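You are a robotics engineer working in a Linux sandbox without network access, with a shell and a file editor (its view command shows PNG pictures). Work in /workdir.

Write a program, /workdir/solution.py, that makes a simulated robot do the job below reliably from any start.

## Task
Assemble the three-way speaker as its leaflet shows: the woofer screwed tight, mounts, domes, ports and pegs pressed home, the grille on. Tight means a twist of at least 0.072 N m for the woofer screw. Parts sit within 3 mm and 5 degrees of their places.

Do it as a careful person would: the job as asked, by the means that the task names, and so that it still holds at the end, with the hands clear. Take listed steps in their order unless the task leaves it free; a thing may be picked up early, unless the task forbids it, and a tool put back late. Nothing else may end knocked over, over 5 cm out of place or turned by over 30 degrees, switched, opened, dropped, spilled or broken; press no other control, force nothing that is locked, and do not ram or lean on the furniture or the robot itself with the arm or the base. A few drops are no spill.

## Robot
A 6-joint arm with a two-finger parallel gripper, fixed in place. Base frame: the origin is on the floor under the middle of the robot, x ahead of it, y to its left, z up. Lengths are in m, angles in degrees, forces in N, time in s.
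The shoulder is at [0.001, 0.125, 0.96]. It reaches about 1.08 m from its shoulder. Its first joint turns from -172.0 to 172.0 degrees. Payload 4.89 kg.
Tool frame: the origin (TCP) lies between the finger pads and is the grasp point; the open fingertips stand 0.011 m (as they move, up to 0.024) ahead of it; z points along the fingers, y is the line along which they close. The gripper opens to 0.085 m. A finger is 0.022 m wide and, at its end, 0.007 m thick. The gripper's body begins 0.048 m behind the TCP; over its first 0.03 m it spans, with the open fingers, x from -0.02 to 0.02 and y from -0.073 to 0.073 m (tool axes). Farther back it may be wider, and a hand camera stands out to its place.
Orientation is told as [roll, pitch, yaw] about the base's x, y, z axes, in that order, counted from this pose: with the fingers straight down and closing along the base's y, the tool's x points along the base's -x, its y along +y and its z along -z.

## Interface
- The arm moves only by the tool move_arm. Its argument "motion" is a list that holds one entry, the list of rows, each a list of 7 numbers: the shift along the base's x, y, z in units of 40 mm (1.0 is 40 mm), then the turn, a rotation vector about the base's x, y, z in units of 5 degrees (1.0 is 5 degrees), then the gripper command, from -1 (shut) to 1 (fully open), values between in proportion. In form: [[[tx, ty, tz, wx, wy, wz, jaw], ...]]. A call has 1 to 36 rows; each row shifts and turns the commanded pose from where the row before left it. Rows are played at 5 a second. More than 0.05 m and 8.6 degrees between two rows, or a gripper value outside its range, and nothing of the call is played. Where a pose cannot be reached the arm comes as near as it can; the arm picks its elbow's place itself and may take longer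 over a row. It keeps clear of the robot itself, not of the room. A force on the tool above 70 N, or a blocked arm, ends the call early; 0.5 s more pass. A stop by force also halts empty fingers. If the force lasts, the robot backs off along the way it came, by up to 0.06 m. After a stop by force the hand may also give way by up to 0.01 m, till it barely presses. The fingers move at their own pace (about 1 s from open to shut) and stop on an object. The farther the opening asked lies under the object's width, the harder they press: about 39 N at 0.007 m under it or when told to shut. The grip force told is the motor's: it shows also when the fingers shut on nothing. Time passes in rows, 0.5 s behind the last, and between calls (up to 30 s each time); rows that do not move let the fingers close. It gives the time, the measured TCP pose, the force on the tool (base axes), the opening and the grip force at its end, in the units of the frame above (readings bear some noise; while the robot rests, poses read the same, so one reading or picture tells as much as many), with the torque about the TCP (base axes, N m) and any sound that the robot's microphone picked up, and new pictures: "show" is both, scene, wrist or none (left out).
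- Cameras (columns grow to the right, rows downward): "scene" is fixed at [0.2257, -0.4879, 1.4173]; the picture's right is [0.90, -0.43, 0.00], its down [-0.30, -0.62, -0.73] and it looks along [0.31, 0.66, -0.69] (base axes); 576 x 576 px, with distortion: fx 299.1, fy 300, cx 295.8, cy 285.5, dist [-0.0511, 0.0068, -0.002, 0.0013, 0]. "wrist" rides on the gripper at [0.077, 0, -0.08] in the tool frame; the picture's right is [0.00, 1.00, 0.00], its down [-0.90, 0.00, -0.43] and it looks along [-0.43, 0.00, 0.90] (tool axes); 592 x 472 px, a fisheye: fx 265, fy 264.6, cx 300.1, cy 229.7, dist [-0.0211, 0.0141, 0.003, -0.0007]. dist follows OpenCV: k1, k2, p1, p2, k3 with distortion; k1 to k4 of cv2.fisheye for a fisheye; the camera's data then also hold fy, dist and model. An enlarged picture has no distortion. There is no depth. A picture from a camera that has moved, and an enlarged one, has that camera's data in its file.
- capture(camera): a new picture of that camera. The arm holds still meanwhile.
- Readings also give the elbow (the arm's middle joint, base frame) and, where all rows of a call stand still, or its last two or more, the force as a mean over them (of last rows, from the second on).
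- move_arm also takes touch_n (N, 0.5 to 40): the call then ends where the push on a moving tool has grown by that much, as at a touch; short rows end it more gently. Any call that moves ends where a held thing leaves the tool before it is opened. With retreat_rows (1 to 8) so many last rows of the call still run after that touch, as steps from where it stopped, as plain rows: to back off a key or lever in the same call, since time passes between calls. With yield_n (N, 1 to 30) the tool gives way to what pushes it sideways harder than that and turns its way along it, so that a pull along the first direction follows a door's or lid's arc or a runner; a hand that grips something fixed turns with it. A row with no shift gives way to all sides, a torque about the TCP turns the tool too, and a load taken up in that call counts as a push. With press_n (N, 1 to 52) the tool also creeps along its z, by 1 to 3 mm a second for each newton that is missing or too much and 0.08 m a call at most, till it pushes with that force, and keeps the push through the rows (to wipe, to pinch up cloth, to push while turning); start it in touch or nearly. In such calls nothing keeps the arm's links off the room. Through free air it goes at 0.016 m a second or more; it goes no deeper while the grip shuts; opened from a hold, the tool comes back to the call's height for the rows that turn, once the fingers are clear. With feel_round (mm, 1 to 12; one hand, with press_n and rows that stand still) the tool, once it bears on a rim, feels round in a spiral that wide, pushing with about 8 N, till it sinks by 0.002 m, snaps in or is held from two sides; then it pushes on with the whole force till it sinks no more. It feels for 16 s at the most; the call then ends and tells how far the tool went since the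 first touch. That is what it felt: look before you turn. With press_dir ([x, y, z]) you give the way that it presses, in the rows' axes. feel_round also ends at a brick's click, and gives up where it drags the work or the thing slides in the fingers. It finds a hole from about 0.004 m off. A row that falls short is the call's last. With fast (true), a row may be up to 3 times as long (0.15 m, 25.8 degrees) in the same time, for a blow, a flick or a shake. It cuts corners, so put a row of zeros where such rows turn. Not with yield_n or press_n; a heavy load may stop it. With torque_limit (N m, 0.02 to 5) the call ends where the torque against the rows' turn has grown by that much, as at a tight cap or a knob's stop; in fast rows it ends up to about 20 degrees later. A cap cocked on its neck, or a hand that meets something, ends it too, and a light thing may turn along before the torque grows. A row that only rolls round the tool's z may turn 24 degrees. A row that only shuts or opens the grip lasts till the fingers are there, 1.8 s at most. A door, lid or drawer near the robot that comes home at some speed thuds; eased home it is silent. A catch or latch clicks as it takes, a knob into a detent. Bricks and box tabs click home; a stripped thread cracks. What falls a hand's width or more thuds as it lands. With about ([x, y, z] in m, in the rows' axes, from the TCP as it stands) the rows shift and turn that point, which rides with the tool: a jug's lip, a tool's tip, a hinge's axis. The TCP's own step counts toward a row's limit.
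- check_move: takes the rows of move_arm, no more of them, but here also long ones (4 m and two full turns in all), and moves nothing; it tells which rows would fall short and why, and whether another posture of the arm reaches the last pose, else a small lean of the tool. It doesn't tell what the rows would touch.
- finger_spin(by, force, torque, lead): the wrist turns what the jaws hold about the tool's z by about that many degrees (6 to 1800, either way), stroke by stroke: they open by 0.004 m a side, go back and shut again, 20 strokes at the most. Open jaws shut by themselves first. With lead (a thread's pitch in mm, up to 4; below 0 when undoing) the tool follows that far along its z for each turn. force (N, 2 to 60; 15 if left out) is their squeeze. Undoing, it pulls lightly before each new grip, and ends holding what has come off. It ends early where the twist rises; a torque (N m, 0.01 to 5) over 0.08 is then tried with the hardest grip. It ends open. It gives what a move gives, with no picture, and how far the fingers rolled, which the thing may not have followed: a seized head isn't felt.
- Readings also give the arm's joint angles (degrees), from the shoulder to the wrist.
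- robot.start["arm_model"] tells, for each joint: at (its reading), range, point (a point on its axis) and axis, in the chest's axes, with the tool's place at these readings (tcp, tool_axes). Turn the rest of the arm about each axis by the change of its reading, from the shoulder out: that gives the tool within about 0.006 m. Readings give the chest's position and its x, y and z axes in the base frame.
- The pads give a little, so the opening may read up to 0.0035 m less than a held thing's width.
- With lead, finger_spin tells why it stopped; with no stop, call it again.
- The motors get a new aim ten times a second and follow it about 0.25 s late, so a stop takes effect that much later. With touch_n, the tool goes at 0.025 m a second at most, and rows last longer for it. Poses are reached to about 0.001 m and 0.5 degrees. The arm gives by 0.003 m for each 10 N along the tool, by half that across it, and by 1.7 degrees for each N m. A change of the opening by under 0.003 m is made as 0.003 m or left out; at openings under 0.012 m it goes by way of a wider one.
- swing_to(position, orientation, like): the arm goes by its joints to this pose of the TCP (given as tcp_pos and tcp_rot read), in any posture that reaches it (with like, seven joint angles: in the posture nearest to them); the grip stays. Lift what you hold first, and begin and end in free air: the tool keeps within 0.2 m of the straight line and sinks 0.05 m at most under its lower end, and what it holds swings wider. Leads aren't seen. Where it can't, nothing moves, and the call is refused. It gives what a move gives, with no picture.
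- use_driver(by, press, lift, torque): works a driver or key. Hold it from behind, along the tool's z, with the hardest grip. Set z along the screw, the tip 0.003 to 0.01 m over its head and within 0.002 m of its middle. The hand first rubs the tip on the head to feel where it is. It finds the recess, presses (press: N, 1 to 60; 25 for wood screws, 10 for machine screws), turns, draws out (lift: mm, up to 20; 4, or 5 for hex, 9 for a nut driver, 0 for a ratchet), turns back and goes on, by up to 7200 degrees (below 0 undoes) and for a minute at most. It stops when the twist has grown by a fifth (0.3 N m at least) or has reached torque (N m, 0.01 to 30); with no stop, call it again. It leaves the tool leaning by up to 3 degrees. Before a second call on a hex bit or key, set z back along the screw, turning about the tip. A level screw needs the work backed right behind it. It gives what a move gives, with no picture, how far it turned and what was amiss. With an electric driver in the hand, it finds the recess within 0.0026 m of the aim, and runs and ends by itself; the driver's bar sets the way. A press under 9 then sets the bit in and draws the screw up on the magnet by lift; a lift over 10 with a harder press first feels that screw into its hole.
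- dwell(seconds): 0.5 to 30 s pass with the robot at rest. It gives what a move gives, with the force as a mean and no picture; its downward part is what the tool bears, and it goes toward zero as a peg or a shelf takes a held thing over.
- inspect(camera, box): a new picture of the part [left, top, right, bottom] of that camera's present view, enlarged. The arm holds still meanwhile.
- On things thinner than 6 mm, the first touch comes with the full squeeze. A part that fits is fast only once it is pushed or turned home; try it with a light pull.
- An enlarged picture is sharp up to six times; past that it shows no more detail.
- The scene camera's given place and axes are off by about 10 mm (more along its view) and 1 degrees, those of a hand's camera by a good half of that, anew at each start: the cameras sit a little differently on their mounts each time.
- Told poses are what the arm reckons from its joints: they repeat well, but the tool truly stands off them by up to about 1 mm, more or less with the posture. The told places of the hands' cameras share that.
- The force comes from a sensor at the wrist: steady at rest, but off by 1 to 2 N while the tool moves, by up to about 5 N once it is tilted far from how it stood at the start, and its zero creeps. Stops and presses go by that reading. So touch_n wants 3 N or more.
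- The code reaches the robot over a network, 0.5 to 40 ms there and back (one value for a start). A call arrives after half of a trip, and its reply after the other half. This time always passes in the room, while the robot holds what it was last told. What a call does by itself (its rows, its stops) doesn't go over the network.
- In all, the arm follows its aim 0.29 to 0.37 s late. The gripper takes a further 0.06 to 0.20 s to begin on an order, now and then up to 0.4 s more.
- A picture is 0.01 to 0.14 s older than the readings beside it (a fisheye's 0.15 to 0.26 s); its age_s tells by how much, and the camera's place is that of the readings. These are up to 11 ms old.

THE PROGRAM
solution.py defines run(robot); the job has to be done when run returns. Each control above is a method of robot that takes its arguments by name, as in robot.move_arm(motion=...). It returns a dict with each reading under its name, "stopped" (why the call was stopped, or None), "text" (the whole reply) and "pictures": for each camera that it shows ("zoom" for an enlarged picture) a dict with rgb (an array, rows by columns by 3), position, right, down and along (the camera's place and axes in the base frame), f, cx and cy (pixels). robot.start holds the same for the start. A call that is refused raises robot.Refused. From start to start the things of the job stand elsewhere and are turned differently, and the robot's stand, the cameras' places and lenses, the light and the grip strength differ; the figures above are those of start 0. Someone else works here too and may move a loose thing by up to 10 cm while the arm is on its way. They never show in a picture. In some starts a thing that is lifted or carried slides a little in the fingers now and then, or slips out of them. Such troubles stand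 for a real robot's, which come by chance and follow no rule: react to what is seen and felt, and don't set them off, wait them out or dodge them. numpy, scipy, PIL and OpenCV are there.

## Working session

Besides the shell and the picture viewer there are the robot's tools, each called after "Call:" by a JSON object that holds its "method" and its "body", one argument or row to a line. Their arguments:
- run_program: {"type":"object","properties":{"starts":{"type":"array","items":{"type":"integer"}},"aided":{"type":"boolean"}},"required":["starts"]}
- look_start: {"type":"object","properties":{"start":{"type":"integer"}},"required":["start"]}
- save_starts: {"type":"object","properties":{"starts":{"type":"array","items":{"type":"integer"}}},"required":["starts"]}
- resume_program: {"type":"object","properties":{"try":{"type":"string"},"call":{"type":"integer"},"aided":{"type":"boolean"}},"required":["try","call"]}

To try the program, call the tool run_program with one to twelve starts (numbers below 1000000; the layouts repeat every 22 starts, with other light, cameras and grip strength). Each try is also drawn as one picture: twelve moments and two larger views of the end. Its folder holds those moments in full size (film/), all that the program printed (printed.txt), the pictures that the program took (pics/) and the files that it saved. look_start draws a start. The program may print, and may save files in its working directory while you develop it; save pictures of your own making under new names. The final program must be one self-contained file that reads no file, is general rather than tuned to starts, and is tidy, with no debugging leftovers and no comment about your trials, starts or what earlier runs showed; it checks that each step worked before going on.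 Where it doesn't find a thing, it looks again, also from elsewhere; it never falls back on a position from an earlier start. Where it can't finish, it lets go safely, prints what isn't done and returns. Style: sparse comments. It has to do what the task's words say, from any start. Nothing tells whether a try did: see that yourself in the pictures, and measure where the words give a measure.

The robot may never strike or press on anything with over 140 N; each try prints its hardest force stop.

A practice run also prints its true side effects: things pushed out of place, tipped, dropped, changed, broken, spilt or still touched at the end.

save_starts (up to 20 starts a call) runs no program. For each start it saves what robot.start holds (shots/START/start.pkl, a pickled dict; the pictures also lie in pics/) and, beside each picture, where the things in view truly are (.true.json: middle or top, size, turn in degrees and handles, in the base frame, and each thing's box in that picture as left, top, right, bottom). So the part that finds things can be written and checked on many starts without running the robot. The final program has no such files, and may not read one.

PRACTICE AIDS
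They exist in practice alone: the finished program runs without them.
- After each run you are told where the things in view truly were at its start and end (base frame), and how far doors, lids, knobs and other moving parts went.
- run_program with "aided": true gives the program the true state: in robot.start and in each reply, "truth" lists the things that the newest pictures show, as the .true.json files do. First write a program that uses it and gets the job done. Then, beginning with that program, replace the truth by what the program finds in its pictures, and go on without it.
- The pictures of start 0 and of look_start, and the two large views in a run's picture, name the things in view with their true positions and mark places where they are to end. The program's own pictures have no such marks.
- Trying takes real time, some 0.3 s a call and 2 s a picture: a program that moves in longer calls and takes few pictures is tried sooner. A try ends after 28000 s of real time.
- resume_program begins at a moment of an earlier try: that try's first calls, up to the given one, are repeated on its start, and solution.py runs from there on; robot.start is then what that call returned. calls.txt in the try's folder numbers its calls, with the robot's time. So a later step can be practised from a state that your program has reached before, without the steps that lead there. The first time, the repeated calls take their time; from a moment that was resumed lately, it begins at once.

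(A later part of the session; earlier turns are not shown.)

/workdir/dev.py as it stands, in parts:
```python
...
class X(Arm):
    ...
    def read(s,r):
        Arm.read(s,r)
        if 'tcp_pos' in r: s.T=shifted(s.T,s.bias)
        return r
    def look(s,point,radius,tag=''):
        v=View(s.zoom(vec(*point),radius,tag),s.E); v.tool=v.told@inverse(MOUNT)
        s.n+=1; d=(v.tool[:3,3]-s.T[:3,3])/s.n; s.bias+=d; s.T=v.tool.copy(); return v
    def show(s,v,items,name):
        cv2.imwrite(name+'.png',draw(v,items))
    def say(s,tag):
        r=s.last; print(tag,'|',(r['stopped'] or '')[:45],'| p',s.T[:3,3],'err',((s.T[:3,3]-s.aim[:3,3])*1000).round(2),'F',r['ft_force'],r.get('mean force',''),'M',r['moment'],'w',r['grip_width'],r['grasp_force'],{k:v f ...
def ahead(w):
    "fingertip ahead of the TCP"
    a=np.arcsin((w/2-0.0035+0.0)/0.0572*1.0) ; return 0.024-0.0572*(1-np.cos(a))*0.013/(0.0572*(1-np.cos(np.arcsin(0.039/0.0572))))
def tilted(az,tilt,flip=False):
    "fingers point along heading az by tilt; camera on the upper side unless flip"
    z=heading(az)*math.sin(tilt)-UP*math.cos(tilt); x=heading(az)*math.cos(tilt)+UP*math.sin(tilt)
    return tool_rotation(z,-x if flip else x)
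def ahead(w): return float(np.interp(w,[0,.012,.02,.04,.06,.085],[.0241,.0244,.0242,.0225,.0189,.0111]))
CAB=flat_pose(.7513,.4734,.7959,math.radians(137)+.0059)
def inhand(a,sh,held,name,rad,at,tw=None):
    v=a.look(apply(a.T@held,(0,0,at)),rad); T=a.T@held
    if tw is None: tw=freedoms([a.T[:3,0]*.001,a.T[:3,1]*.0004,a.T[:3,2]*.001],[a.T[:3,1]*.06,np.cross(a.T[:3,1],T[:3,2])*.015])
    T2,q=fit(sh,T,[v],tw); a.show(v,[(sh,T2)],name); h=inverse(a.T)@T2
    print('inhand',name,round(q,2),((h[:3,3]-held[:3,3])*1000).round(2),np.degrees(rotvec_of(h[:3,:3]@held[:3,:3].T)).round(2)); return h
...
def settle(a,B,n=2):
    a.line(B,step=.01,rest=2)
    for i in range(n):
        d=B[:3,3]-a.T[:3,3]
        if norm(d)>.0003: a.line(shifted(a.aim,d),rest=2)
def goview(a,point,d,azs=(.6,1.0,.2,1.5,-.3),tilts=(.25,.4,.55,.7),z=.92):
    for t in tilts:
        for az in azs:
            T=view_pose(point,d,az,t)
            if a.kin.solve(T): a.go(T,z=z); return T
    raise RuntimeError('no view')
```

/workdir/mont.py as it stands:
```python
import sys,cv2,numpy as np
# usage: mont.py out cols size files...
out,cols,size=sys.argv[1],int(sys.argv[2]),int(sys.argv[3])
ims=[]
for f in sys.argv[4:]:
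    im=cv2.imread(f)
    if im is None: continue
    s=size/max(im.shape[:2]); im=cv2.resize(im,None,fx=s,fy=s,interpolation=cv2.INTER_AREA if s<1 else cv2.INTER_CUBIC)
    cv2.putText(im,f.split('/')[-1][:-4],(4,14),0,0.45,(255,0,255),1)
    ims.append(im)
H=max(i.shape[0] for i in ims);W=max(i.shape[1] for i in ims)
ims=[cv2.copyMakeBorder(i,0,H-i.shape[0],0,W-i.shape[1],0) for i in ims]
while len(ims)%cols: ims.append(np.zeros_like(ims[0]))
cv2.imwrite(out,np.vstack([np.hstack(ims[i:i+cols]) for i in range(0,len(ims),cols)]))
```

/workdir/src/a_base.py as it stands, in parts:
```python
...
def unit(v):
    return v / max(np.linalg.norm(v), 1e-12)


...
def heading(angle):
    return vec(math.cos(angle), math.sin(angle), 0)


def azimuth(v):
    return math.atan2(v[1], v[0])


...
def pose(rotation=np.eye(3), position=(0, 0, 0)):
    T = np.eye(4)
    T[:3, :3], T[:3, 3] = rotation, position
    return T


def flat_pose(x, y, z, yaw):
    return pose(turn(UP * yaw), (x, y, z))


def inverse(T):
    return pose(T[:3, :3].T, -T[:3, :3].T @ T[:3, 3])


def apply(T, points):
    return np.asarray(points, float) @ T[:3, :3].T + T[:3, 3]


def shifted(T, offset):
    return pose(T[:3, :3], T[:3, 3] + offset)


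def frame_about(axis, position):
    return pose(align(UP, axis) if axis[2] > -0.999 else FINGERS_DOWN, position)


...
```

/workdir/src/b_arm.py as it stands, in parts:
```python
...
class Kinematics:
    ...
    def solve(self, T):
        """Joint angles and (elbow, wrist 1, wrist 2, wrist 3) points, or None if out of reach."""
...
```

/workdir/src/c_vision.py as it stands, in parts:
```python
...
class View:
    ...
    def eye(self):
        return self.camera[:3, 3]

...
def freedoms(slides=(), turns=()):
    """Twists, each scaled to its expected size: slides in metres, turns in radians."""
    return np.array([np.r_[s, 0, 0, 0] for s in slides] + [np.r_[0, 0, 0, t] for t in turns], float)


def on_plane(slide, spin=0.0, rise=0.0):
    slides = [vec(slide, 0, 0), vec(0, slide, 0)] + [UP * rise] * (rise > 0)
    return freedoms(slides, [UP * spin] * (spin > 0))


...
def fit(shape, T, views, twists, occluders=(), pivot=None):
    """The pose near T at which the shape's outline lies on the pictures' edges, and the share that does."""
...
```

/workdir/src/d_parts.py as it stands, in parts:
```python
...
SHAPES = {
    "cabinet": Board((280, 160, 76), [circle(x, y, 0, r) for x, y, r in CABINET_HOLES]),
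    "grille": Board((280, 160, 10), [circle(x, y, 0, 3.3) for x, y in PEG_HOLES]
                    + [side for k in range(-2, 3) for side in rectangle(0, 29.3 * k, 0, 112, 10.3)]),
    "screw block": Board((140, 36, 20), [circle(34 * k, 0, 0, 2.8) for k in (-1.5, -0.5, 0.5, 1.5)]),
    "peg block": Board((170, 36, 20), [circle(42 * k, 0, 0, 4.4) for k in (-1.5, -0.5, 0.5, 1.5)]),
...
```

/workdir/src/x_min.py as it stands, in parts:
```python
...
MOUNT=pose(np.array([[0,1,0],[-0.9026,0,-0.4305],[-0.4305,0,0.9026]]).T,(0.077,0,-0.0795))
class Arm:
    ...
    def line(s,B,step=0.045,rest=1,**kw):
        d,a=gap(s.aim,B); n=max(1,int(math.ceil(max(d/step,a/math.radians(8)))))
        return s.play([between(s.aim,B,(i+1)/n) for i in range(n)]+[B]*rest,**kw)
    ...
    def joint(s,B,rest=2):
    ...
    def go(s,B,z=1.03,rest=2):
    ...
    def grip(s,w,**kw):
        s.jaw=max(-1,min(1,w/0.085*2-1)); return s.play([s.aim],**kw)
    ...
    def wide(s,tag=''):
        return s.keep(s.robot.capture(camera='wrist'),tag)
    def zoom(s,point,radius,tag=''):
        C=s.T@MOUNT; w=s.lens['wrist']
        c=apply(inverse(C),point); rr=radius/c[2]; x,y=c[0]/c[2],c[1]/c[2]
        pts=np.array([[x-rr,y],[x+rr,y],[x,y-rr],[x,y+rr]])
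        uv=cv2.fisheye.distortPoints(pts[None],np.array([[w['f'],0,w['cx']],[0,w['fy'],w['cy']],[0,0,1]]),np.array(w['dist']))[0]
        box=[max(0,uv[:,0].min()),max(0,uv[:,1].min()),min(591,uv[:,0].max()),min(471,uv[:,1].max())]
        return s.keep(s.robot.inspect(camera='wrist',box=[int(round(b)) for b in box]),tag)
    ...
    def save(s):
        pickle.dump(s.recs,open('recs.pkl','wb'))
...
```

View /workdir/v/a.png

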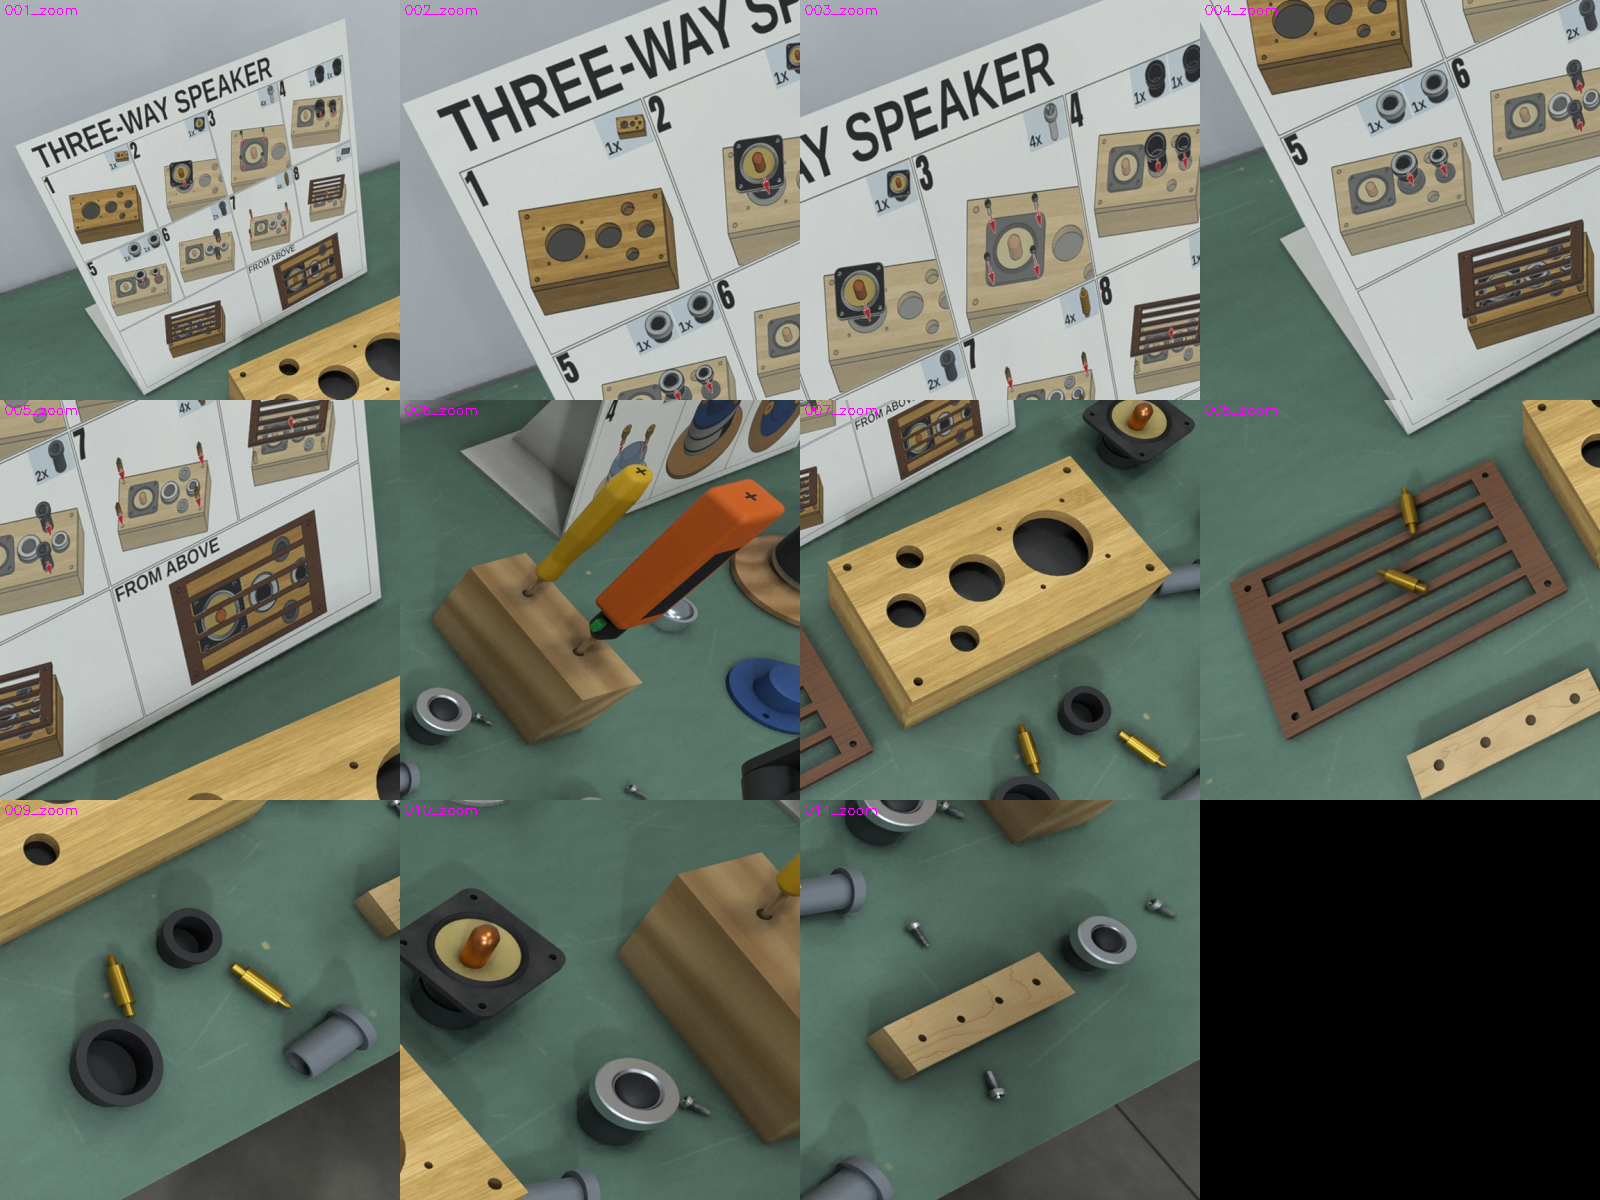

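```bash
cd /workdir && cat >> dev.py <<'E'
def locate(a,sh,T,rad,lying=False,z=.88,d=.17):
    vs=[]; c=apply(T,sh.middle); az0=azimuth(c-vec(.06,0,0))
    for az in(az0+.5,az0-.7):
        goview(a,c,d,(az,az+.3,az-.3),(.3,.45,.6,.75),z=z); vs.append(a.look(c,rad))
    tw=freedoms([vec(.002,0,0),vec(0,.002,0),UP*.0003],[UP*.06,unit(np.cross(UP,T[:3,2]))*.01]) if lying else on_plane(.002,0,.0003)
    T,q=fit(sh,T,vs,tw); print('locate',round(q,2),T[:3,3],T[:3,2]); return T
def descend(a,held,ref,total,step,limit=25,tag=''):
    for i in range(int(round(total/step))):
        r=a.line(shifted(a.aim,-UP*step),step=.001,touch_n=limit,rest=2)
        print(tag,'tip',(((a.T@held)[:3,3]-ref)*1000).round(2),'F',r.get('mean force',r['ft_force']),(r['stopped'] or '')[:30],r.get('sound',''))
        if r['stopped']: break
def press(a,top,w,az,force=32,tag='press'):
    R=tilted(az,0); a.grip(w); G=pose(R,top+UP*(ahead(w)+.004)); a.go(G,z=.88); settle(a,G,1)
    r=a.line(shifted(a.aim,-UP*.02),step=.002,touch_n=5); print(tag,'touch at',round((a.T[2,3]-ahead(w)-top[2])*1000,2),r['ft_force'])
    for f in(8,14,20,force):
        r=a.read(a.robot.move_arm(motion=[[[0,0,0,0,0,0,a.jaw]]*6],press_n=f)); a.aim=a.T.copy()
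        print(tag,f,round((a.T[2,3]-ahead(w)-top[2])*1000,2),r['ft_force'],r['grip_width'],r['stopped'],r.get('sound',''),r['time'])
    print(r['text'][-400:])
    a.line(shifted(a.aim,UP*.03))
E
cat > solution.py <<'E'
import sys
sys.path.insert(0,'/workdir')
from dev import *
def run(robot):
    a=X(robot); a.line(shifted(a.aim,UP*.06)); a.grip(.085)
    sh=SHAPES['midrange mount']; T=locate(a,sh,flat_pose(.5472,.3873,.72,0),.045)
    R=tilted(3.5,0); G=pose(R,T[:3,3]+UP*(.035+ahead(.06))-R[:,1]*.0007)
    a.grip(.075); a.go(G,z=.86); a.grip(0); a.say('shut'); held=inverse(a.T)@T
    a.line(shifted(a.aim,UP*.03)); held=inhand(a,sh,held,'m1',.045,.025,freedoms(np.eye(3)*.0007,[a.T[:3,1]*.02,a.T[:3,0]*.01]))
    hole=apply(CAB,(.024,0,0)); H=pose(position=hole+UP*.003)@pose(T[:3,:3])@inverse(held)
    a.go(H,z=.89); settle(a,H); v=a.look(hole+UP*.015,.045); a.show(v,[(sh,a.T@held),(SHAPES['cabinet'],CAB)],'m2')
    descend(a,held,hole,.024,.006); descend(a,held,hole,.016,.001)
    v=a.look(hole,.045); a.show(v,[(sh,a.T@held)],'m3')
    a.grip(.075); a.line(shifted(a.aim,UP*.03))
    press(a,hole+UP*.006,.046,3.5)
    T=locate(a,sh,pose(position=hole-UP*.034),.045); print((T[:3,3]-hole)*1000)
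E
```

```text
(no output)
```

Call:
{"method": "resume_program", "body": {
  "try": "014_start1",
  "call": 137
}}

```text
start 1: the program ran to its end; ended at 430 s after 65 calls; force stops 0; side effects: none; picture: runs/018_start1/film.png
truly, at the start (base frame, m): three-way cabinet middle [0.752, 0.473, 0.758], turned 137.0 degrees; square woofer middle [1.019, 0.371, 0.753], turned 147.0 degrees; slatted grille middle [0.511, 0.683, 0.725], turned -41.0 degrees; midrange mount middle [0.548, 0.387, 0.74], turned 99.0 degrees; dome midrange middle [0.946, 0.244, 0.739], turned -128.0 degrees; tweeter mount middle [0.663, 0.355, 0.735], turned -49.0 degrees; dome tweeter middle [0.875, 0.086, 0.734], turned -113.0 degrees; bass port middle [0.619, 0.242, 0.736], turned 142.0 degrees; bass port middle [0.848, 0.285, 0.736], turned 117.0 degrees; grille peg middle [0.516, 0.679, 0.737], turned -155.0 degrees; grille peg middle [0.584, 0.704, 0.737], turned -146.0 degrees; grille peg middle [0.615, 0.392, 0.727], turned -149.0 degrees; grille peg middle [0.651, 0.291, 0.727], turned 68.0 degrees; screw block middle [0.788, 0.166, 0.73], turned -45.0 degrees
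truly, at the end (base frame, m): three-way cabinet middle [0.752, 0.473, 0.758], turned 137.0 degrees; square woofer middle [0.797, 0.432, 0.785], turned -133.0 degrees; slatted grille middle [0.511, 0.683, 0.725], turned -41.0 degrees; woofer screw middle [0.85, 0.202, 0.723], turned -73.0 degrees; woofer screw middle [0.935, 0.03, 0.723], turned -42.0 degrees; woofer screw middle [0.745, 0.429, 0.794], turned 166.0 degrees; midrange mount middle [0.734, 0.49, 0.782], turned 99.0 degrees; dome midrange middle [0.946, 0.244, 0.739], turned -128.0 degrees; tweeter mount middle [0.663, 0.355, 0.735], turned -49.0 degrees; dome tweeter middle [0.875, 0.086, 0.734], turned -113.0 degrees; bass port middle [0.619, 0.242, 0.736], turned 142.0 degrees; bass port middle [0.848, 0.285, 0.736], turned 117.0 degrees; grille peg middle [0.516, 0.679, 0.737], turned -155.0 degrees; grille peg middle [0.584, 0.704, 0.737], turned -146.0 degrees; grille peg middle [0.615, 0.392, 0.727], turned -149.0 degrees; grille peg middle [0.651, 0.291, 0.727], turned 68.0 degrees
locate 0.96 [0.5473 0.3873 0.7199] [0. 0. 1.]
shut |  | p [0.5472 0.387  0.7741] err [-0.28  0.41  0.3 ] F [0.3, 0.3, 0.7] [0.09, 0.2, 0.65] M [-0.03, 0.04, 0.01] w 0.0589 26.6 {}
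inhand m1 0.87 [ 0.1  -0.13 -0.24] [ 0.12 -0.07 -0.  ]
 tip [ 0.18 -0.   -1.11] F [-1.64, -0.2, 4.03]  
 tip [ 0.06 -0.25 -9.91] F [-0.25, 0.41, 0.29]  
 tip [ -0.14  -0.05 -16.21] F [-0.67, 0.65, 0.57]  
 tip [  0.16   0.05 -22.41] F [-0.29, 0.11, 0.08]  
 tip [ -0.04  -0.15 -23.31] F [-0.31, -0.03, 0.26]  
 tip [  0.16  -0.05 -24.41] F [-0.25, 0.24, 0.31]  
 tip [ -0.04  -0.05 -25.71] F [-0.26, 0.33, 0.32]  
 tip [  0.16  -0.15 -26.71] F [-0.26, 0.47, 0.36]  
 tip [ -0.04  -0.05 -27.71] F [-0.28, 0.59, 0.26]  
 tip [ -0.04  -0.05 -27.71] F [-0.28, 0.61, 0.2]  
 tip [ -0.04  -0.15 -28.91] F [-0.15, 0.58, 0.22]  
 tip [ -0.04  -0.05 -29.51] F [-0.19, 0.31, 0.27]  
 tip [  0.06  -0.15 -30.91] F [-0.05, 0.45, 0.22]  
 tip [ -0.04  -0.05 -31.81] F [-0.3, 0.6, 0.1]  
 tip [  0.16  -0.15 -32.41] F [-0.19, 0.52, 1.43]  
 tip [  0.22  -0.03 -32.51] F [-0.59, 0.29, 4.36]  
 tip [  0.42   0.07 -32.51] F [-0.9, 0.1, 6.16]  
 tip [  0.42   0.07 -32.51] F [-1.36, -0.07, 7.88]  
 tip [  0.42   0.17 -32.51] F [-1.41, 0.06, 8.22]  
 tip [  0.42   0.27 -32.61] F [-1.93, -0.3, 10.03]  
press touch at 1.77 [0.1, 0.4, 1.5]
press 8 1.67 [-1.6, -0.6, 7.8] 0.0464 None  414.0
press 14 1.47 [-2.8, -1.1, 13.5] 0.0467 None  416.0
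press 20 1.07 [-4.4, -1.8, 20.2] 0.048 None  417.9
press 32 -0.33 [-7.3, -2.9, 32.9] 0.0499 None  419.8
force: [-7.3, -2.9, 32.9]
mean force: [-6.68, -2.47, 29.07]
moment: [-0.3, 0.15, -0.03]
grip_width: 0.0499
grasp_force: 8.6
joint angles: [26.8, 56.4, 0.0, 53.1, 109.6, 90.2, 6.4]
elbow: [0.373, 0.1661, 1.1948]
joints allow a turn about the tool's z of: [160.0, -180.0]
chest position: [-0.0009, -0.0005, 0.9601]
chest axes: [[1.0, 0.0, 0.001], [0.0, 1.0, 0.0006], [-0.001, -0.0006, 1.0]]
heard: snap
locate 0.99 [0.7334 0.4897 0.7619] [0. 0. 1.]
[ -0.2932   0.0687 -33.984 ]
```

```bash
cd /workdir && tail -1 runs/018_start1/calls.txt; sed -i "s/r.get('sound','')/r.get('heard','')/g; s/    print(r\['text'\]\[-400:\])//" dev.py; cat > solution.py <<'E'
import sys
sys.path.insert(0,'/workdir')
from dev import *
def upright(a,held,p,azs):
    T=pose(position=p)@inverse(held)
    for az in azs:
        H=flat_pose(*p,az-azimuth(T[:3,0]))@inverse(held)
        if a.kin.solve(H) and a.kin.solve(shifted(H,UP*.03)): return H
def run(robot):
    a=X(robot)
    for name,xy,hz,w,hx,seat,rim,top in(('tweeter mount',(.663,.3547),.025,.044,.1,0,.028,.006),('tweeter dome',(.8746,.0859),.017,.04,.1,.006,.025,.014)):
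        sh=SHAPES[name]; a.grip(.085); T=locate(a,sh,flat_pose(*xy,.72,0),.035)
        R=tilted(3.5,0); G=pose(R,T[:3,3]+UP*(hz+ahead(w))-R[:,1]*.0007)
        a.grip(w+.014); a.go(G,z=.86); a.grip(0); a.say('shut'); held=inverse(a.T)@T
        a.line(shifted(a.aim,UP*.03)); held=inhand(a,sh,held,'m1',.035,.02,freedoms(np.eye(3)*.0007,[a.T[:3,1]*.02,a.T[:3,0]*.01]))
        hole=apply(CAB,(hx,0,seat))+vec(-.0003,0,0); H=upright(a,held,hole+UP*.003,(3.5,))
        a.go(H,z=.89); settle(a,H)
        descend(a,held,hole,hz-.005,(hz-.005)/3); descend(a,held,hole,.008,.002,12)
        a.grip(w+.014); a.line(shifted(a.aim,UP*.03))
        press(a,apply(CAB,(hx,0,top)),rim,3.5)
        T=locate(a,sh,pose(position=hole-UP*(hz-.001)),.035); print((T[:3,3]-hole)*1000)
    sh=SHAPES['port']; a.grip(.085); T=locate(a,sh,frame_about(unit(vec(.781,-.615,.103)),(.5978,.2578,.7327)),.04,True)
    R=tilted(azimuth(-T[:3,2]),math.radians(45)); c=apply(T,(0,0,.049)); G=pose(R,c+R[:,2]*(.005-ahead(.035))+R[:,0]*.004-R[:,1]*.0007)
    a.grip(.05); a.go(G,z=.86); a.grip(0); a.say('shut'); held=inverse(a.T)@T
    a.line(shifted(a.aim,UP*.03)); held=inhand(a,sh,held,'p1',.04,.026,freedoms(np.eye(3)*.0007,[a.T[:3,1]*.04,a.T[:3,0]*.01,a.T[:3,2]*.01]))
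    hole=apply(CAB,(.068,.049,0))+vec(-.0003,0,0); H=upright(a,held,hole+UP*.003,(3.5,3,4,2.5))
    a.go(H,z=.92); settle(a,H); held=inhand(a,sh,held,'p2',.04,.026,freedoms(np.eye(3)*.0007,[a.T[:3,1]*.04,a.T[:3,0]*.01,a.T[:3,2]*.01]))
    descend(a,held,hole,.03,.006,10)
    a.grip(.05); a.line(shifted(a.aim,UP*.03))
    press(a,hole+UP*.008,.02,3.5)
    T=locate(a,sh,pose(position=hole-UP*.045),.035); print((T[:3,3]-hole)*1000)
    sh=SHAPES['peg']; a.grip(.085); T=locate(a,sh,frame_about(unit(vec(-.369,-.93,0)),(.6598,.3144,.727)),.04,True)
    R=tilted(azimuth(-T[:3,2]),math.radians(45)); c=apply(T,(0,0,.034)); corner=vec(c[0],c[1],.7215); G=pose(R,corner+R[:,0]*.011-R[:,2]*.0244-R[:,1]*.0007)
    a.grip(.028); a.go(G,z=.86); a.grip(0); a.say('shut'); held=inverse(a.T)@T
    a.line(shifted(a.aim,UP*.03)); held=inhand(a,sh,held,'g1',.04,.026,freedoms(np.eye(3)*.0007,[a.T[:3,1]*.04,a.T[:3,0]*.01,a.T[:3,2]*.01]))
    hole=apply(CAB,(.126,.066,0))+vec(-.0003,0,0); H=upright(a,held,hole+UP*.003,(3.5,3,4,2.5))
    a.go(H,z=.92); settle(a,H); held=inhand(a,sh,held,'g2',.04,.026,freedoms(np.eye(3)*.0007,[a.T[:3,1]*.04,a.T[:3,0]*.01,a.T[:3,2]*.01]))
    descend(a,held,hole,.014,.002,8)
    a.grip(.028); a.line(shifted(a.aim,UP*.03))
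    T=locate(a,sh,pose(position=hole-UP*.008),.035); print((T[:3,3]-hole)*1000)
    a.save()
E
```

```text
202 429.9 s inspect
```

Call:
{"method": "resume_program", "body": {
  "try": "018_start1",
  "call": 202
}}

```text
start 1: the program ran to its end; ended at 703 s after 187 calls; force stops 1, the hardest at 70 N; side effects: none; picture: runs/019_start1/film.png
truly, at the start (base frame, m): three-way cabinet middle [0.752, 0.473, 0.758], turned 137.0 degrees; square woofer middle [1.019, 0.371, 0.753], turned 147.0 degrees; slatted grille middle [0.511, 0.683, 0.725], turned -41.0 degrees; midrange mount middle [0.548, 0.387, 0.74], turned 99.0 degrees; dome midrange middle [0.946, 0.244, 0.739], turned -128.0 degrees; tweeter mount middle [0.663, 0.355, 0.735], turned -49.0 degrees; dome tweeter middle [0.875, 0.086, 0.734], turned -113.0 degrees; bass port middle [0.619, 0.242, 0.736], turned 142.0 degrees; bass port middle [0.848, 0.285, 0.736], turned 117.0 degrees; grille peg middle [0.516, 0.679, 0.737], turned -155.0 degrees; grille peg middle [0.584, 0.704, 0.737], turned -146.0 degrees; grille peg middle [0.615, 0.392, 0.727], turned -149.0 degrees; grille peg middle [0.651, 0.291, 0.727], turned 68.0 degrees; screw block middle [0.788, 0.166, 0.73], turned -45.0 degrees
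truly, at the end (base frame, m): three-way cabinet middle [0.752, 0.473, 0.758], turned 137.0 degrees; square woofer middle [0.798, 0.432, 0.785], turned -133.0 degrees; slatted grille middle [0.511, 0.683, 0.725], turned -41.0 degrees; woofer screw middle [0.85, 0.202, 0.723], turned -73.0 degrees; woofer screw middle [0.935, 0.03, 0.723], turned -42.0 degrees; midrange mount middle [0.734, 0.49, 0.782], turned 99.0 degrees; tweeter mount middle [0.678, 0.541, 0.787], turned -49.0 degrees; dome tweeter middle [0.678, 0.541, 0.8], turned -114.0 degrees; bass port middle [0.668, 0.483, 0.778], turned -161.0 degrees; bass port middle [0.848, 0.285, 0.736], turned 117.0 degrees; grille peg middle [0.516, 0.679, 0.737], turned -155.0 degrees; grille peg middle [0.584, 0.704, 0.737], turned -146.0 degrees; grille peg middle [0.615, 0.392, 0.727], turned -149.0 degrees; grille peg middle [0.615, 0.51, 0.815], turned -159.0 degrees; peg block middle [0.424, 0.537, 0.73], turned -45.0 degrees; leaflet middle [0.895, 0.7, 0.853], turned -36.0 degrees
p [0.8752 0.0854 0.7598] err [ 0.08  0.27 -0.13] F [0.2, 0.6, 0.4] [-0.07, 0.56, 0.44] M [-0.1, 0.03, 0.01] w 0.0397 26.4 {}
inhand m1 0.9 [ 0.18 -0.28  0.04] [ 0.08 -0.12 -0.  ]
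 tip [ 0.25  0.9  -0.44] F [-0.31, 0.54, 0.06]  
 tip [ 0.25  0.5  -4.84] F [-0.05, 0.35, -0.15]  
 tip [ 0.15  0.4  -8.64] F [-0.13, 0.32, -0.21]  
 tip [  0.15   0.3  -10.54] F [0.06, 0.23, -0.28]  
 tip [  0.15   0.4  -12.64] F [-0.82, 0.01, -0.02]  
 tip [  0.35   0.2  -14.24] F [-0.59, 0.01, 2.21]  
 tip [  0.42   0.22 -14.34] F [-1.12, -0.29, 6.7]  
press touch at 1.9 [0.2, 0.5, 1.3]
press 8 1.8 [-1.5, -0.3, 8.3] 0.0248 None  557.8
press 14 1.6 [-2.8, -1.3, 13.7] 0.0248 None  559.7
press 20 0.5 [-5.2, -3.2, 20.1] 0.0253 None snap 561.6
press 32 0.3 [-6.8, -3.6, 31.9] 0.0259 None  563.5
locate 0.92 [0.6776 0.5412 0.7863] [0. 0. 1.]
[  0.0914  -0.0077 -15.6308]
locate 0.91 [0.5978 0.2579 0.7329] [ 0.7828 -0.6132  0.106 ]
shut |  | p [0.6437 0.2216 0.7533] err [ 0.23  0.38 -0.28] F [0.2, -1.0, 0.8] [0.28, -1.05, 0.7] M [0.03, -0.11, -0.07] w 0.0347 27.2 {}
inhand p1 0.94 [ 0.18 -0.02  0.3 ] [-0.08 -0.05  0.07]
inhand p2 0.96 [-0.04 -0.    0.07] [-0.01 -0.02  0.01]
 tip [ 0.35  0.14 -3.46] F [-1.79, -0.99, 1.28]  
 tip [  0.25   0.24 -10.26] F [-2.01, -0.73, 1.09]  
 tip [  0.25   0.44 -16.66] F [-2.01, -0.66, 1.47]  
 tip [  0.35   0.24 -22.46] F [-1.96, -1.18, 1.59]  
 tip [  0.35   0.34 -28.46] F [-1.82, -1.39, 1.68]  
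press touch at 1.35 [-0.3, 0.3, 1.7]
press 8 1.25 [1.2, 1.0, 6.7] 0.02 None  631.2
press 14 1.15 [-3.0, 0.7, 14.2] 0.02 None  633.1
press 20 0.35 [-4.0, -1.5, 20.0] 0.0203 None snap 635.1
press 32 0.25 [-4.0, -1.6, 32.8] 0.0208 None  637.0
locate 0.76 [0.6681 0.4835 0.751 ] [0. 0. 1.]
[  0.2911   0.0837 -44.8817]
locate 0.89 [0.6596 0.3143 0.7274] [-0.37   -0.929   0.0031]
shut |  | p [0.6428 0.2731 0.7452] err [ 0.  -0.1  0.4] F [-1.4, -1.8, 3.2] [-1.62, -2.01, 2.89] M [0.12, -0.18, -0.08] w 0.0141 26.8 {'stops so far': '1, the hardest at 70 N'}
inhand g1 0.76 [0.03 0.15 0.06] [-0.41 -0.36  0.4 ]
inhand g2 0.77 [-0.   -0.05  0.1 ] [ 0.03  0.02 -0.02]
 tip [0.33 0.6  0.99] F [-1.67, -1.7, 0.48]  
 tip [ 0.5   0.42 -0.88] F [-1.54, -1.51, 2.01]  
 tip [ 0.48  0.35 -2.24] F [-1.35, -1.46, 4.66]  
 tip [ 0.55  0.38 -3.11] F [-1.53, -1.4, 6.11]  
 tip [ 0.6   0.38 -4.68] F [-1.91, -1.42, 8.66]  
 tip [ 0.47  0.5  -5.25] F [-1.99, -1.49, 11.1]  
 tip [ 0.33  0.33 -5.89] F [-2.22, -1.71, 13.5]  
locate 0.63 [0.6137 0.5103 0.788 ] [0. 0. 1.]
[ 0.1094  0.0949 -7.948 ]
```

```bash
cd /workdir && head -16 runs/019_start1/printed.txt; grep -n "stop" runs/019_start1/calls.txt | head; tail -52 runs/019_start1/calls.txt | tr '\n' ';'; python3 mont.py v/a.png 4 400 runs/019_start1/{m1,p1,p2,g1,g2}.png runs/019_start1/film/{09,10,11}*
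```

```text
locate 0.97 [0.6629 0.3548 0.7198] [0. 0. 1.]
shut |  | p [0.6628 0.3544 0.767 ] err [-0.32  0.25  0.44] F [-0.6, 0.8, 0.0] [-0.37, 0.93, 0.46] M [-0.08, -0.11, 0.02] w 0.044 26.9 {}
inhand m1 0.87 [-0.02 -0.37 -0.17] [ 0.15 -0.23  0.  ]
 tip [ 0.26  0.04 -3.49] F [0.14, 0.3, 0.64]  
 tip [  0.36  -0.26 -10.79] F [-0.09, 0.69, 0.55]  
 tip [  0.36   0.04 -18.09] F [-0.11, 0.48, 0.58]  
 tip [  0.56   0.04 -19.49] F [0.09, 0.6, 0.53]  
 tip [  0.36  -0.26 -21.49] F [-0.23, 0.51, 0.56]  
 tip [  0.64  -0.13 -22.49] F [-0.24, 0.54, 2.8]  
 tip [  0.74  -0.03 -22.59] F [-0.9, 0.2, 6.88]  
press touch at 2.04 [0.0, 0.6, 1.5]
press 8 1.84 [-1.4, -0.6, 8.2] 0.028 None  484.3
press 14 1.64 [-2.9, -1.0, 13.4] 0.0285 None  486.2
press 20 1.24 [-3.9, -2.2, 19.0] 0.0288 None  488.1
press 32 0.14 [-5.9, -1.2, 31.4] 0.0296 None snap 490.0
locate 0.99 [0.6774 0.5412 0.7722] [0. 0. 1.]
338 627.9 s move_arm;339 629.3 s move_arm;340 631.2 s move_arm;341 633.1 s move_arm;342 635.1 s move_arm;343 637.0 s move_arm;344 638.1 s move_arm;345 639.0 s move_arm;346 640.9 s move_arm;347 642.2 s move_arm;348 642.3 s inspect;349 643.2 s move_arm;350 645.7 s move_arm;351 647.0 s move_arm;352 647.1 s inspect;353 649.1 s move_arm;354 650.0 s move_arm;355 652.1 s move_arm;356 653.7 s move_arm;357 653.7 s inspect;358 654.8 s move_arm;359 657.3 s move_arm;360 658.9 s move_arm;361 658.9 s inspect;362 660.7 s move_arm;363 661.8 s move_arm;364 665.3 s move_arm;365 666.8 s move_arm;366 668.3 s move_arm;367 669.4 s move_arm;368 669.5 s inspect;369 671.0 s move_arm;370 675.6 s move_arm;371 677.1 s move_arm;372 678.4 s move_arm;373 679.7 s move_arm;374 681.0 s move_arm;375 681.1 s inspect;376 682.9 s move_arm;377 684.6 s move_arm;378 686.3 s move_arm;379 688.0 s move_arm;380 689.7 s move_arm;381 691.5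 s move_arm;382 693.2 s move_arm;383 695.3 s move_arm;384 696.5 s move_arm;385 697.4 s move_arm;386 700.3 s move_arm;387 700.3 s inspect;388 703.3 s move_arm;389 703.3 s inspect;
```

View /workdir/v/a.png

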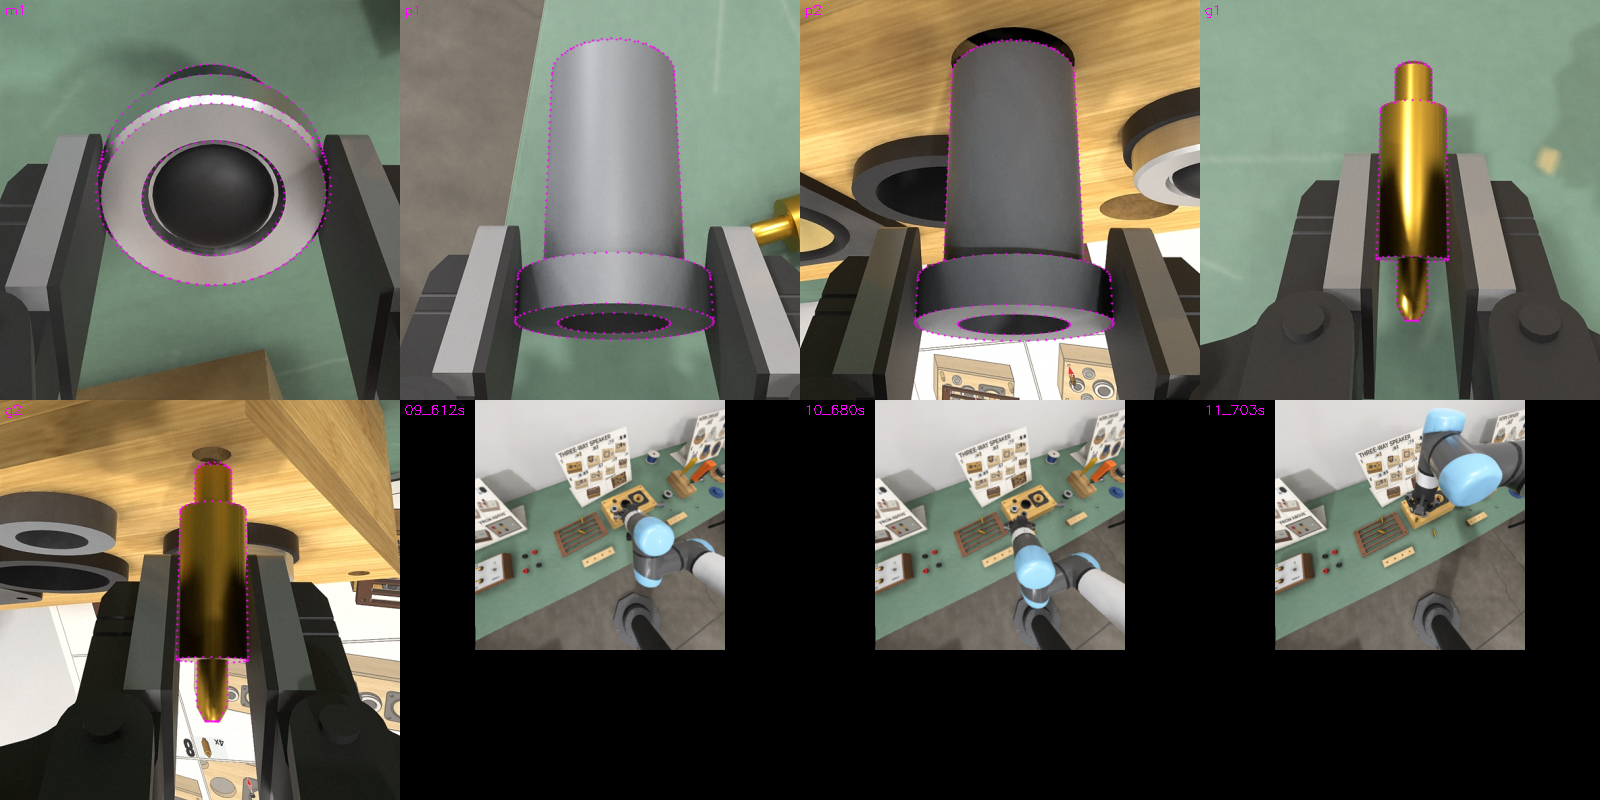

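```bash
cd /workdir && cat > solution.py <<'E'
import sys
sys.path.insert(0,'/workdir')
from dev import *
def run(robot):
    t0=time.time()
    a=Arm(robot); base=a.kin.base*vec(1,1,0)
    for k,p in robot.start['pictures'].items():
        p=dict(p); p.update(tag='start '+k,truth=robot.start['truth']); a.recs.append(p)
    c=[t for t in robot.start['truth'] if t['name']=='three-way cabinet'][0]; C=vec(*c['centre'][:2],.796); a0=azimuth(C-base)
    def to(T):
        A=a.aim
        if A[2,3]<1.05: a.line(shifted(A,UP*(1.05-A[2,3])),rest=0)
        a.joint(T,rest=2)
    def cam(eye,target,xaz):
        along=unit(target-eye); down=-heading(xaz); down=unit(down-along*(down@along))
        return pose(np.column_stack([np.cross(down,along),down,along]),eye)@inverse(MOUNT)
    ring=[(.55,o,.72) for o in(-36,-18,0,18,36)]+[(.8,o,.85) for o in(36,18,0,-18,-36)]
    for r,o,rt in ring:
        az=a0+math.radians(o); tg=base+heading(az)*rt+UP*.72
        T=cam(base+heading(az)*r+UP*1.13,tg+heading(az)*(.05 if r<.6 else .1),az+math.pi)
        if not a.kin.solve(T): print('no',r,o); continue
        to(T); a.wide('survey'); a.zoom(base+heading(az)*(.66 if r<.6 else .9)+UP*.72,.16,'tile')
    for dx,dy,xa,h in((-.2,0,180,.32),(-.08,.17,100,.32),(-.06,0,40,.34),(-.08,-.17,-100,.32),(-.06,0,-40,.34),(-.1,0,180,.42)):
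        for back in np.arange(0,.3,.02):
            T=cam(C+heading(a0)*(dx-back)+heading(a0+math.pi/2)*dy+UP*h,C,a0+math.radians(xa))
            if a.kin.solve(T): break
        else: print('no cal',xa); continue
        to(T); a.zoom(C,.17,'cal'); print('cal',xa,round(back,2),round(T[2,3],3),end='; ')
    a.grip(0); print('grip',a.last['grasp_force'],a.last['grip_width'],'real',round(time.time()-t0))
    pickle.dump({k:v for k,v in robot.start.items() if k!='pictures'},open('start.pkl','wb')); a.save()
E
```

```text
(no output)
```

Call:
{"method": "run_program", "body": {
  "starts": [0,2,3,4],
  "aided": true
}}

```text
start 0: the program ran to its end; ended at 41 s after 33 calls; force stops 0; side effects: none; picture: runs/020_start0/film.png
truly, at the start (base frame, m): three-way cabinet middle [0.761, 0.528, 0.758], turned 45.0 degrees; square woofer middle [0.876, 0.364, 0.753], turned -53.0 degrees; slatted grille middle [0.513, 0.739, 0.725], turned -26.0 degrees; midrange mount middle [0.521, 0.38, 0.74], turned -158.0 degrees; dome midrange middle [0.834, 0.237, 0.739], turned -73.0 degrees; tweeter mount middle [0.692, 0.255, 0.735], turned -67.0 degrees; dome tweeter middle [0.788, 0.08, 0.734], turned 165.0 degrees; bass port middle [0.604, 0.266, 0.736], turned 62.0 degrees; bass port middle [0.947, 0.056, 0.736], turned -11.0 degrees; grille peg middle [0.539, 0.661, 0.737], turned 7.0 degrees; grille peg middle [0.575, 0.703, 0.736], turned 64.0 degrees; grille peg middle [0.598, 0.727, 0.737], turned 115.0 degrees; grille peg middle [0.485, 0.648, 0.732], turned -92.0 degrees; peg block middle [0.424, 0.537, 0.73], turned -45.0 degrees
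truly, at the end (base frame, m): three-way cabinet middle [0.761, 0.528, 0.758], turned 45.0 degrees; square woofer middle [0.876, 0.364, 0.753], turned -53.0 degrees; slatted grille middle [0.513, 0.739, 0.725], turned -26.0 degrees; woofer screw middle [0.667, 0.192, 0.723], turned 125.0 degrees; woofer screw middle [0.789, 0.311, 0.723], turned -38.0 degrees; woofer screw middle [0.706, 0.343, 0.723], turned -33.0 degrees; midrange mount middle [0.521, 0.38, 0.74], turned -158.0 degrees; dome midrange middle [0.834, 0.237, 0.739], turned -73.0 degrees; tweeter mount middle [0.692, 0.255, 0.735], turned -67.0 degrees; dome tweeter middle [0.788, 0.08, 0.734], turned 165.0 degrees; bass port middle [0.604, 0.266, 0.736], turned 62.0 degrees; bass port middle [0.947, 0.056, 0.736], turned -11.0 degrees; grille peg middle [0.539, 0.661, 0.737], turned 7.0 degrees; grille peg middle [0.575, 0.703, 0.736], turned 64.0 degrees; grille peg middle [0.598, 0.727, 0.737], turned 115.0 degrees; grille peg middle [0.485, 0.648, 0.732], turned -92.0 degrees
no 0.8 36
no 0.8 18
no 0.8 0
no 0.8 -18
no 0.8 -36
cal 180 0.0 1.046; cal 100 0.0 1.043; cal 40 0.0 1.028; cal -100 0.0 1.043; cal -40 0.0 1.028; cal 180 0.06 1.131; grip 31.1 0.0 real 46

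start 2: the program ran to its end; ended at 42 s after 34 calls; force stops 0; side effects: none; picture: runs/020_start2/film.png
truly, at the start (base frame, m): three-way cabinet middle [0.736, 0.235, 0.758], turned 46.0 degrees; square woofer middle [0.913, 0.173, 0.753], turned 42.0 degrees; slatted grille middle [0.476, 0.472, 0.725], turned -45.0 degrees; midrange mount middle [0.484, 0.144, 0.74], turned -131.0 degrees; dome midrange middle [0.81, 0.059, 0.739], turned -14.0 degrees; tweeter mount middle [0.675, 0.449, 0.735], turned 43.0 degrees; dome tweeter middle [0.856, -0.012, 0.734], turned -167.0 degrees; bass port middle [0.551, 0.075, 0.736], turned -7.0 degrees; bass port middle [0.626, -0.005, 0.736], turned -3.0 degrees; grille peg middle [0.542, 0.257, 0.727], turned -116.0 degrees; grille peg middle [0.25, 0.325, 0.727], turned -148.0 degrees; grille peg middle [0.388, 0.482, 0.727], turned 46.0 degrees; grille peg middle [0.394, 0.245, 0.727], turned -72.0 degrees; peg block middle [0.395, 0.302, 0.73], turned -58.0 degrees
truly, at the end (base frame, m): three-way cabinet middle [0.736, 0.235, 0.758], turned 46.0 degrees; square woofer middle [0.913, 0.173, 0.753], turned 42.0 degrees; slatted grille middle [0.476, 0.472, 0.725], turned -45.0 degrees; woofer screw middle [0.791, 0.129, 0.723], turned 90.0 degrees; woofer screw middle [0.689, 0.019, 0.723], turned -112.0 degrees; midrange mount middle [0.484, 0.144, 0.74], turned -131.0 degrees; dome midrange middle [0.81, 0.059, 0.739], turned -14.0 degrees; tweeter mount middle [0.675, 0.449, 0.735], turned 43.0 degrees; dome tweeter middle [0.856, -0.012, 0.734], turned -167.0 degrees; bass port middle [0.551, 0.075, 0.736], turned -7.0 degrees; bass port middle [0.626, -0.005, 0.736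], turned -3.0 degrees; grille peg middle [0.542, 0.257, 0.727], turned -116.0 degrees; grille peg middle [0.25, 0.325, 0.727], turned -148.0 degrees; grille peg middle [0.388, 0.482, 0.727], turned 46.0 degrees; grille peg middle [0.394, 0.245, 0.727], turned -72.0 degrees; leaflet middle [0.919, 0.439, 0.853], turned -46.0 degrees
truly, parts that move: way bar (green end pushed in: it drives in; red: o slides from -5 (shut) to 5 (open) mm: 5 at the start, 5 to 5 on the way, 5 at the end
no 0.8 36
no 0.8 18
no 0.8 0
no 0.8 -18
no 0.8 -36
cal 180 0.0 1.046; cal 100 0.0 1.043; cal 40 0.0 1.028; cal -100 0.0 1.043; cal -40 0.0 1.028; cal 180 0.0 1.122; grip 24.2 0.0 real 46

start 3: the program ran to its end; ended at 44 s after 34 calls; force stops 0; side effects: none; picture: runs/020_start3/film.png
truly, at the start (base frame, m): three-way cabinet middle [0.795, 0.421, 0.758], turned 133.0 degrees; square woofer middle [0.884, 0.203, 0.753], turned -121.0 degrees; slatted grille middle [0.551, 0.661, 0.725], turned -42.0 degrees; midrange mount middle [0.593, 0.325, 0.74], turned 132.0 degrees; dome midrange middle [0.683, 0.087, 0.739], turned 180.0 degrees; tweeter mount middle [0.507, 0.292, 0.735], turned 112.0 degrees; dome tweeter middle [0.676, 0.225, 0.734], turned -58.0 degrees; bass port middle [0.595, 0.194, 0.736], turned -67.0 degrees; bass port middle [0.626, 0.26, 0.736], turned -138.0 degrees; grille peg middle [0.57, 0.434, 0.727], turned -25.0 degrees; grille peg middle [0.695, 0.321, 0.727], turned 104.0 degrees; grille peg middle [0.516, 0.75, 0.737], turned -149.0 degrees; grille peg middle [0.303, 0.465, 0.727], turned 37.0 degrees; peg block middle [0.458, 0.453, 0.73], turned -20.0 degrees; black terminal nut middle [0.276, 0.742, 0.73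], turned -45.0 degrees; red terminal nut middle [0.226, 0.792, 0.73], turned -45.0 degrees
truly, at the end (base frame, m): three-way cabinet middle [0.795, 0.421, 0.758], turned 133.0 degrees; square woofer middle [0.884, 0.203, 0.753], turned -121.0 degrees; slatted grille middle [0.551, 0.661, 0.725], turned -42.0 degrees; woofer screw middle [0.996, 0.293, 0.723], turned 120.0 degrees; woofer screw middle [0.745, 0.193, 0.723], turned 8.0 degrees; midrange mount middle [0.593, 0.325, 0.74], turned 132.0 degrees; dome midrange middle [0.683, 0.087, 0.739], turned 180.0 degrees; tweeter mount middle [0.507, 0.292, 0.735], turned 112.0 degrees; dome tweeter middle [0.676, 0.225, 0.734], turned -58.0 degrees; bass port middle [0.595, 0.194, 0.736], turned -67.0 degrees; bass port middle [0.626, 0.26, 0.736], turned -138.0 degrees; grille peg middle [0.57, 0.434, 0.727], turned -25.0 degrees; grille peg middle [0.695, 0.321, 0.727], turned 104.0 degrees; grille peg middle [0.516, 0.75, 0.737], turned -149.0 degrees; grille peg middle [0.303, 0.465, 0.727], turned 37.0 degrees; electric cross screwdriver middle [0.994, 0.128, 0.879], turned 54.0 degrees
no 0.8 36
no 0.8 18
no 0.8 0
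no 0.8 -18
no 0.8 -36
cal 180 0.0 1.046; cal 100 0.0 1.043; cal 40 0.0 1.028; cal -100 0.0 1.043; cal -40 0.0 1.028; cal 180 0.04 1.128; grip 26.6 0.0 real 51

start 4: the program ran to its end; ended at 41 s after 33 calls; force stops 0; side effects: none; picture: runs/020_start4/film.png
truly, at the start (base frame, m): three-way cabinet middle [0.799, 0.458, 0.758], turned 146.0 degrees; square woofer middle [1.031, 0.345, 0.753], turned -77.0 degrees; slatted grille middle [0.533, 0.685, 0.725], turned -46.0 degrees; midrange mount middle [0.571, 0.382, 0.74], turned 26.0 degrees; dome midrange middle [0.854, 0.226, 0.739], turned -54.0 degrees; tweeter mount middle [0.661, 0.334, 0.735], turned -34.0 degrees; dome tweeter middle [0.928, 0.136, 0.734], turned 100.0 degrees; bass port middle [0.599, 0.272, 0.736], turned 32.0 degrees; bass port middle [0.935, 0.033, 0.736], turned -95.0 degrees; grille peg middle [0.55, 0.552, 0.737], turned -122.0 degrees; grille peg middle [0.529, 0.5, 0.727], turned -133.0 degrees; grille peg middle [0.655, 0.193, 0.727], turned 112.0 degrees; grille peg middle [0.716, 0.269, 0.727], turned -172.0 degrees; peg block middle [0.434, 0.543, 0.73], turned -46.0 degrees; black terminal nut middle [0.311, 0.778, 0.73], turned -45.0 degrees
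truly, at the end (base frame, m): three-way cabinet middle [0.799, 0.458, 0.758], turned 146.0 degrees; square woofer middle [1.031, 0.345, 0.753], turned -77.0 degrees; slatted grille middle [0.533, 0.685, 0.725], turned -46.0 degrees; woofer screw middle [0.811, 0.263, 0.723], turned -60.0 degrees; woofer screw middle [0.772, 0.236, 0.723], turned -75.0 degrees; midrange mount middle [0.571, 0.382, 0.74], turned 26.0 degrees; dome midrange middle [0.854, 0.226, 0.739], turned -54.0 degrees; tweeter mount middle [0.661, 0.334, 0.735], turned -34.0 degrees; dome tweeter middle [0.928, 0.136, 0.734], turned 100.0 degrees; bass port middle [0.599, 0.272, 0.736], turned 32.0 degrees; bass port middle [0.935, 0.033, 0.736], turned -95.0 degrees; grille peg middle [0.55, 0.552, 0.737], turned -122.0 degrees; grille peg middle [0.529, 0.5, 0.727], turned -133.0 degrees; grille peg middle [0.655, 0.193, 0.727], turned 112.0 degrees; grille peg middle [0.716, 0.269, 0.727], turned -172.0 degrees
no 0.8 36
no 0.8 18
no 0.8 0
no 0.8 -18
no 0.8 -36
cal 180 0.0 1.046; cal 100 0.0 1.043; cal 40 0.0 1.028; cal -100 0.0 1.043; cal -40 0.0 1.028; cal 180 0.06 1.131; grip 24.6 0.0 real 46
```

```bash
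cd /workdir; ls runs; df -h /workdir | tail -1
```

```text
003_start1
004_start1
005_start1
006_start1
007_start1
008_start1
009_start1
010_start1
011_start1
012_start1
013_start1
014_start1
015_start1
016_start1
017_start1
018_start1
019_start1
020_start0
020_start2
020_start3
020_start4
/dev/vda        252G  1.9G   80G   3% /
```

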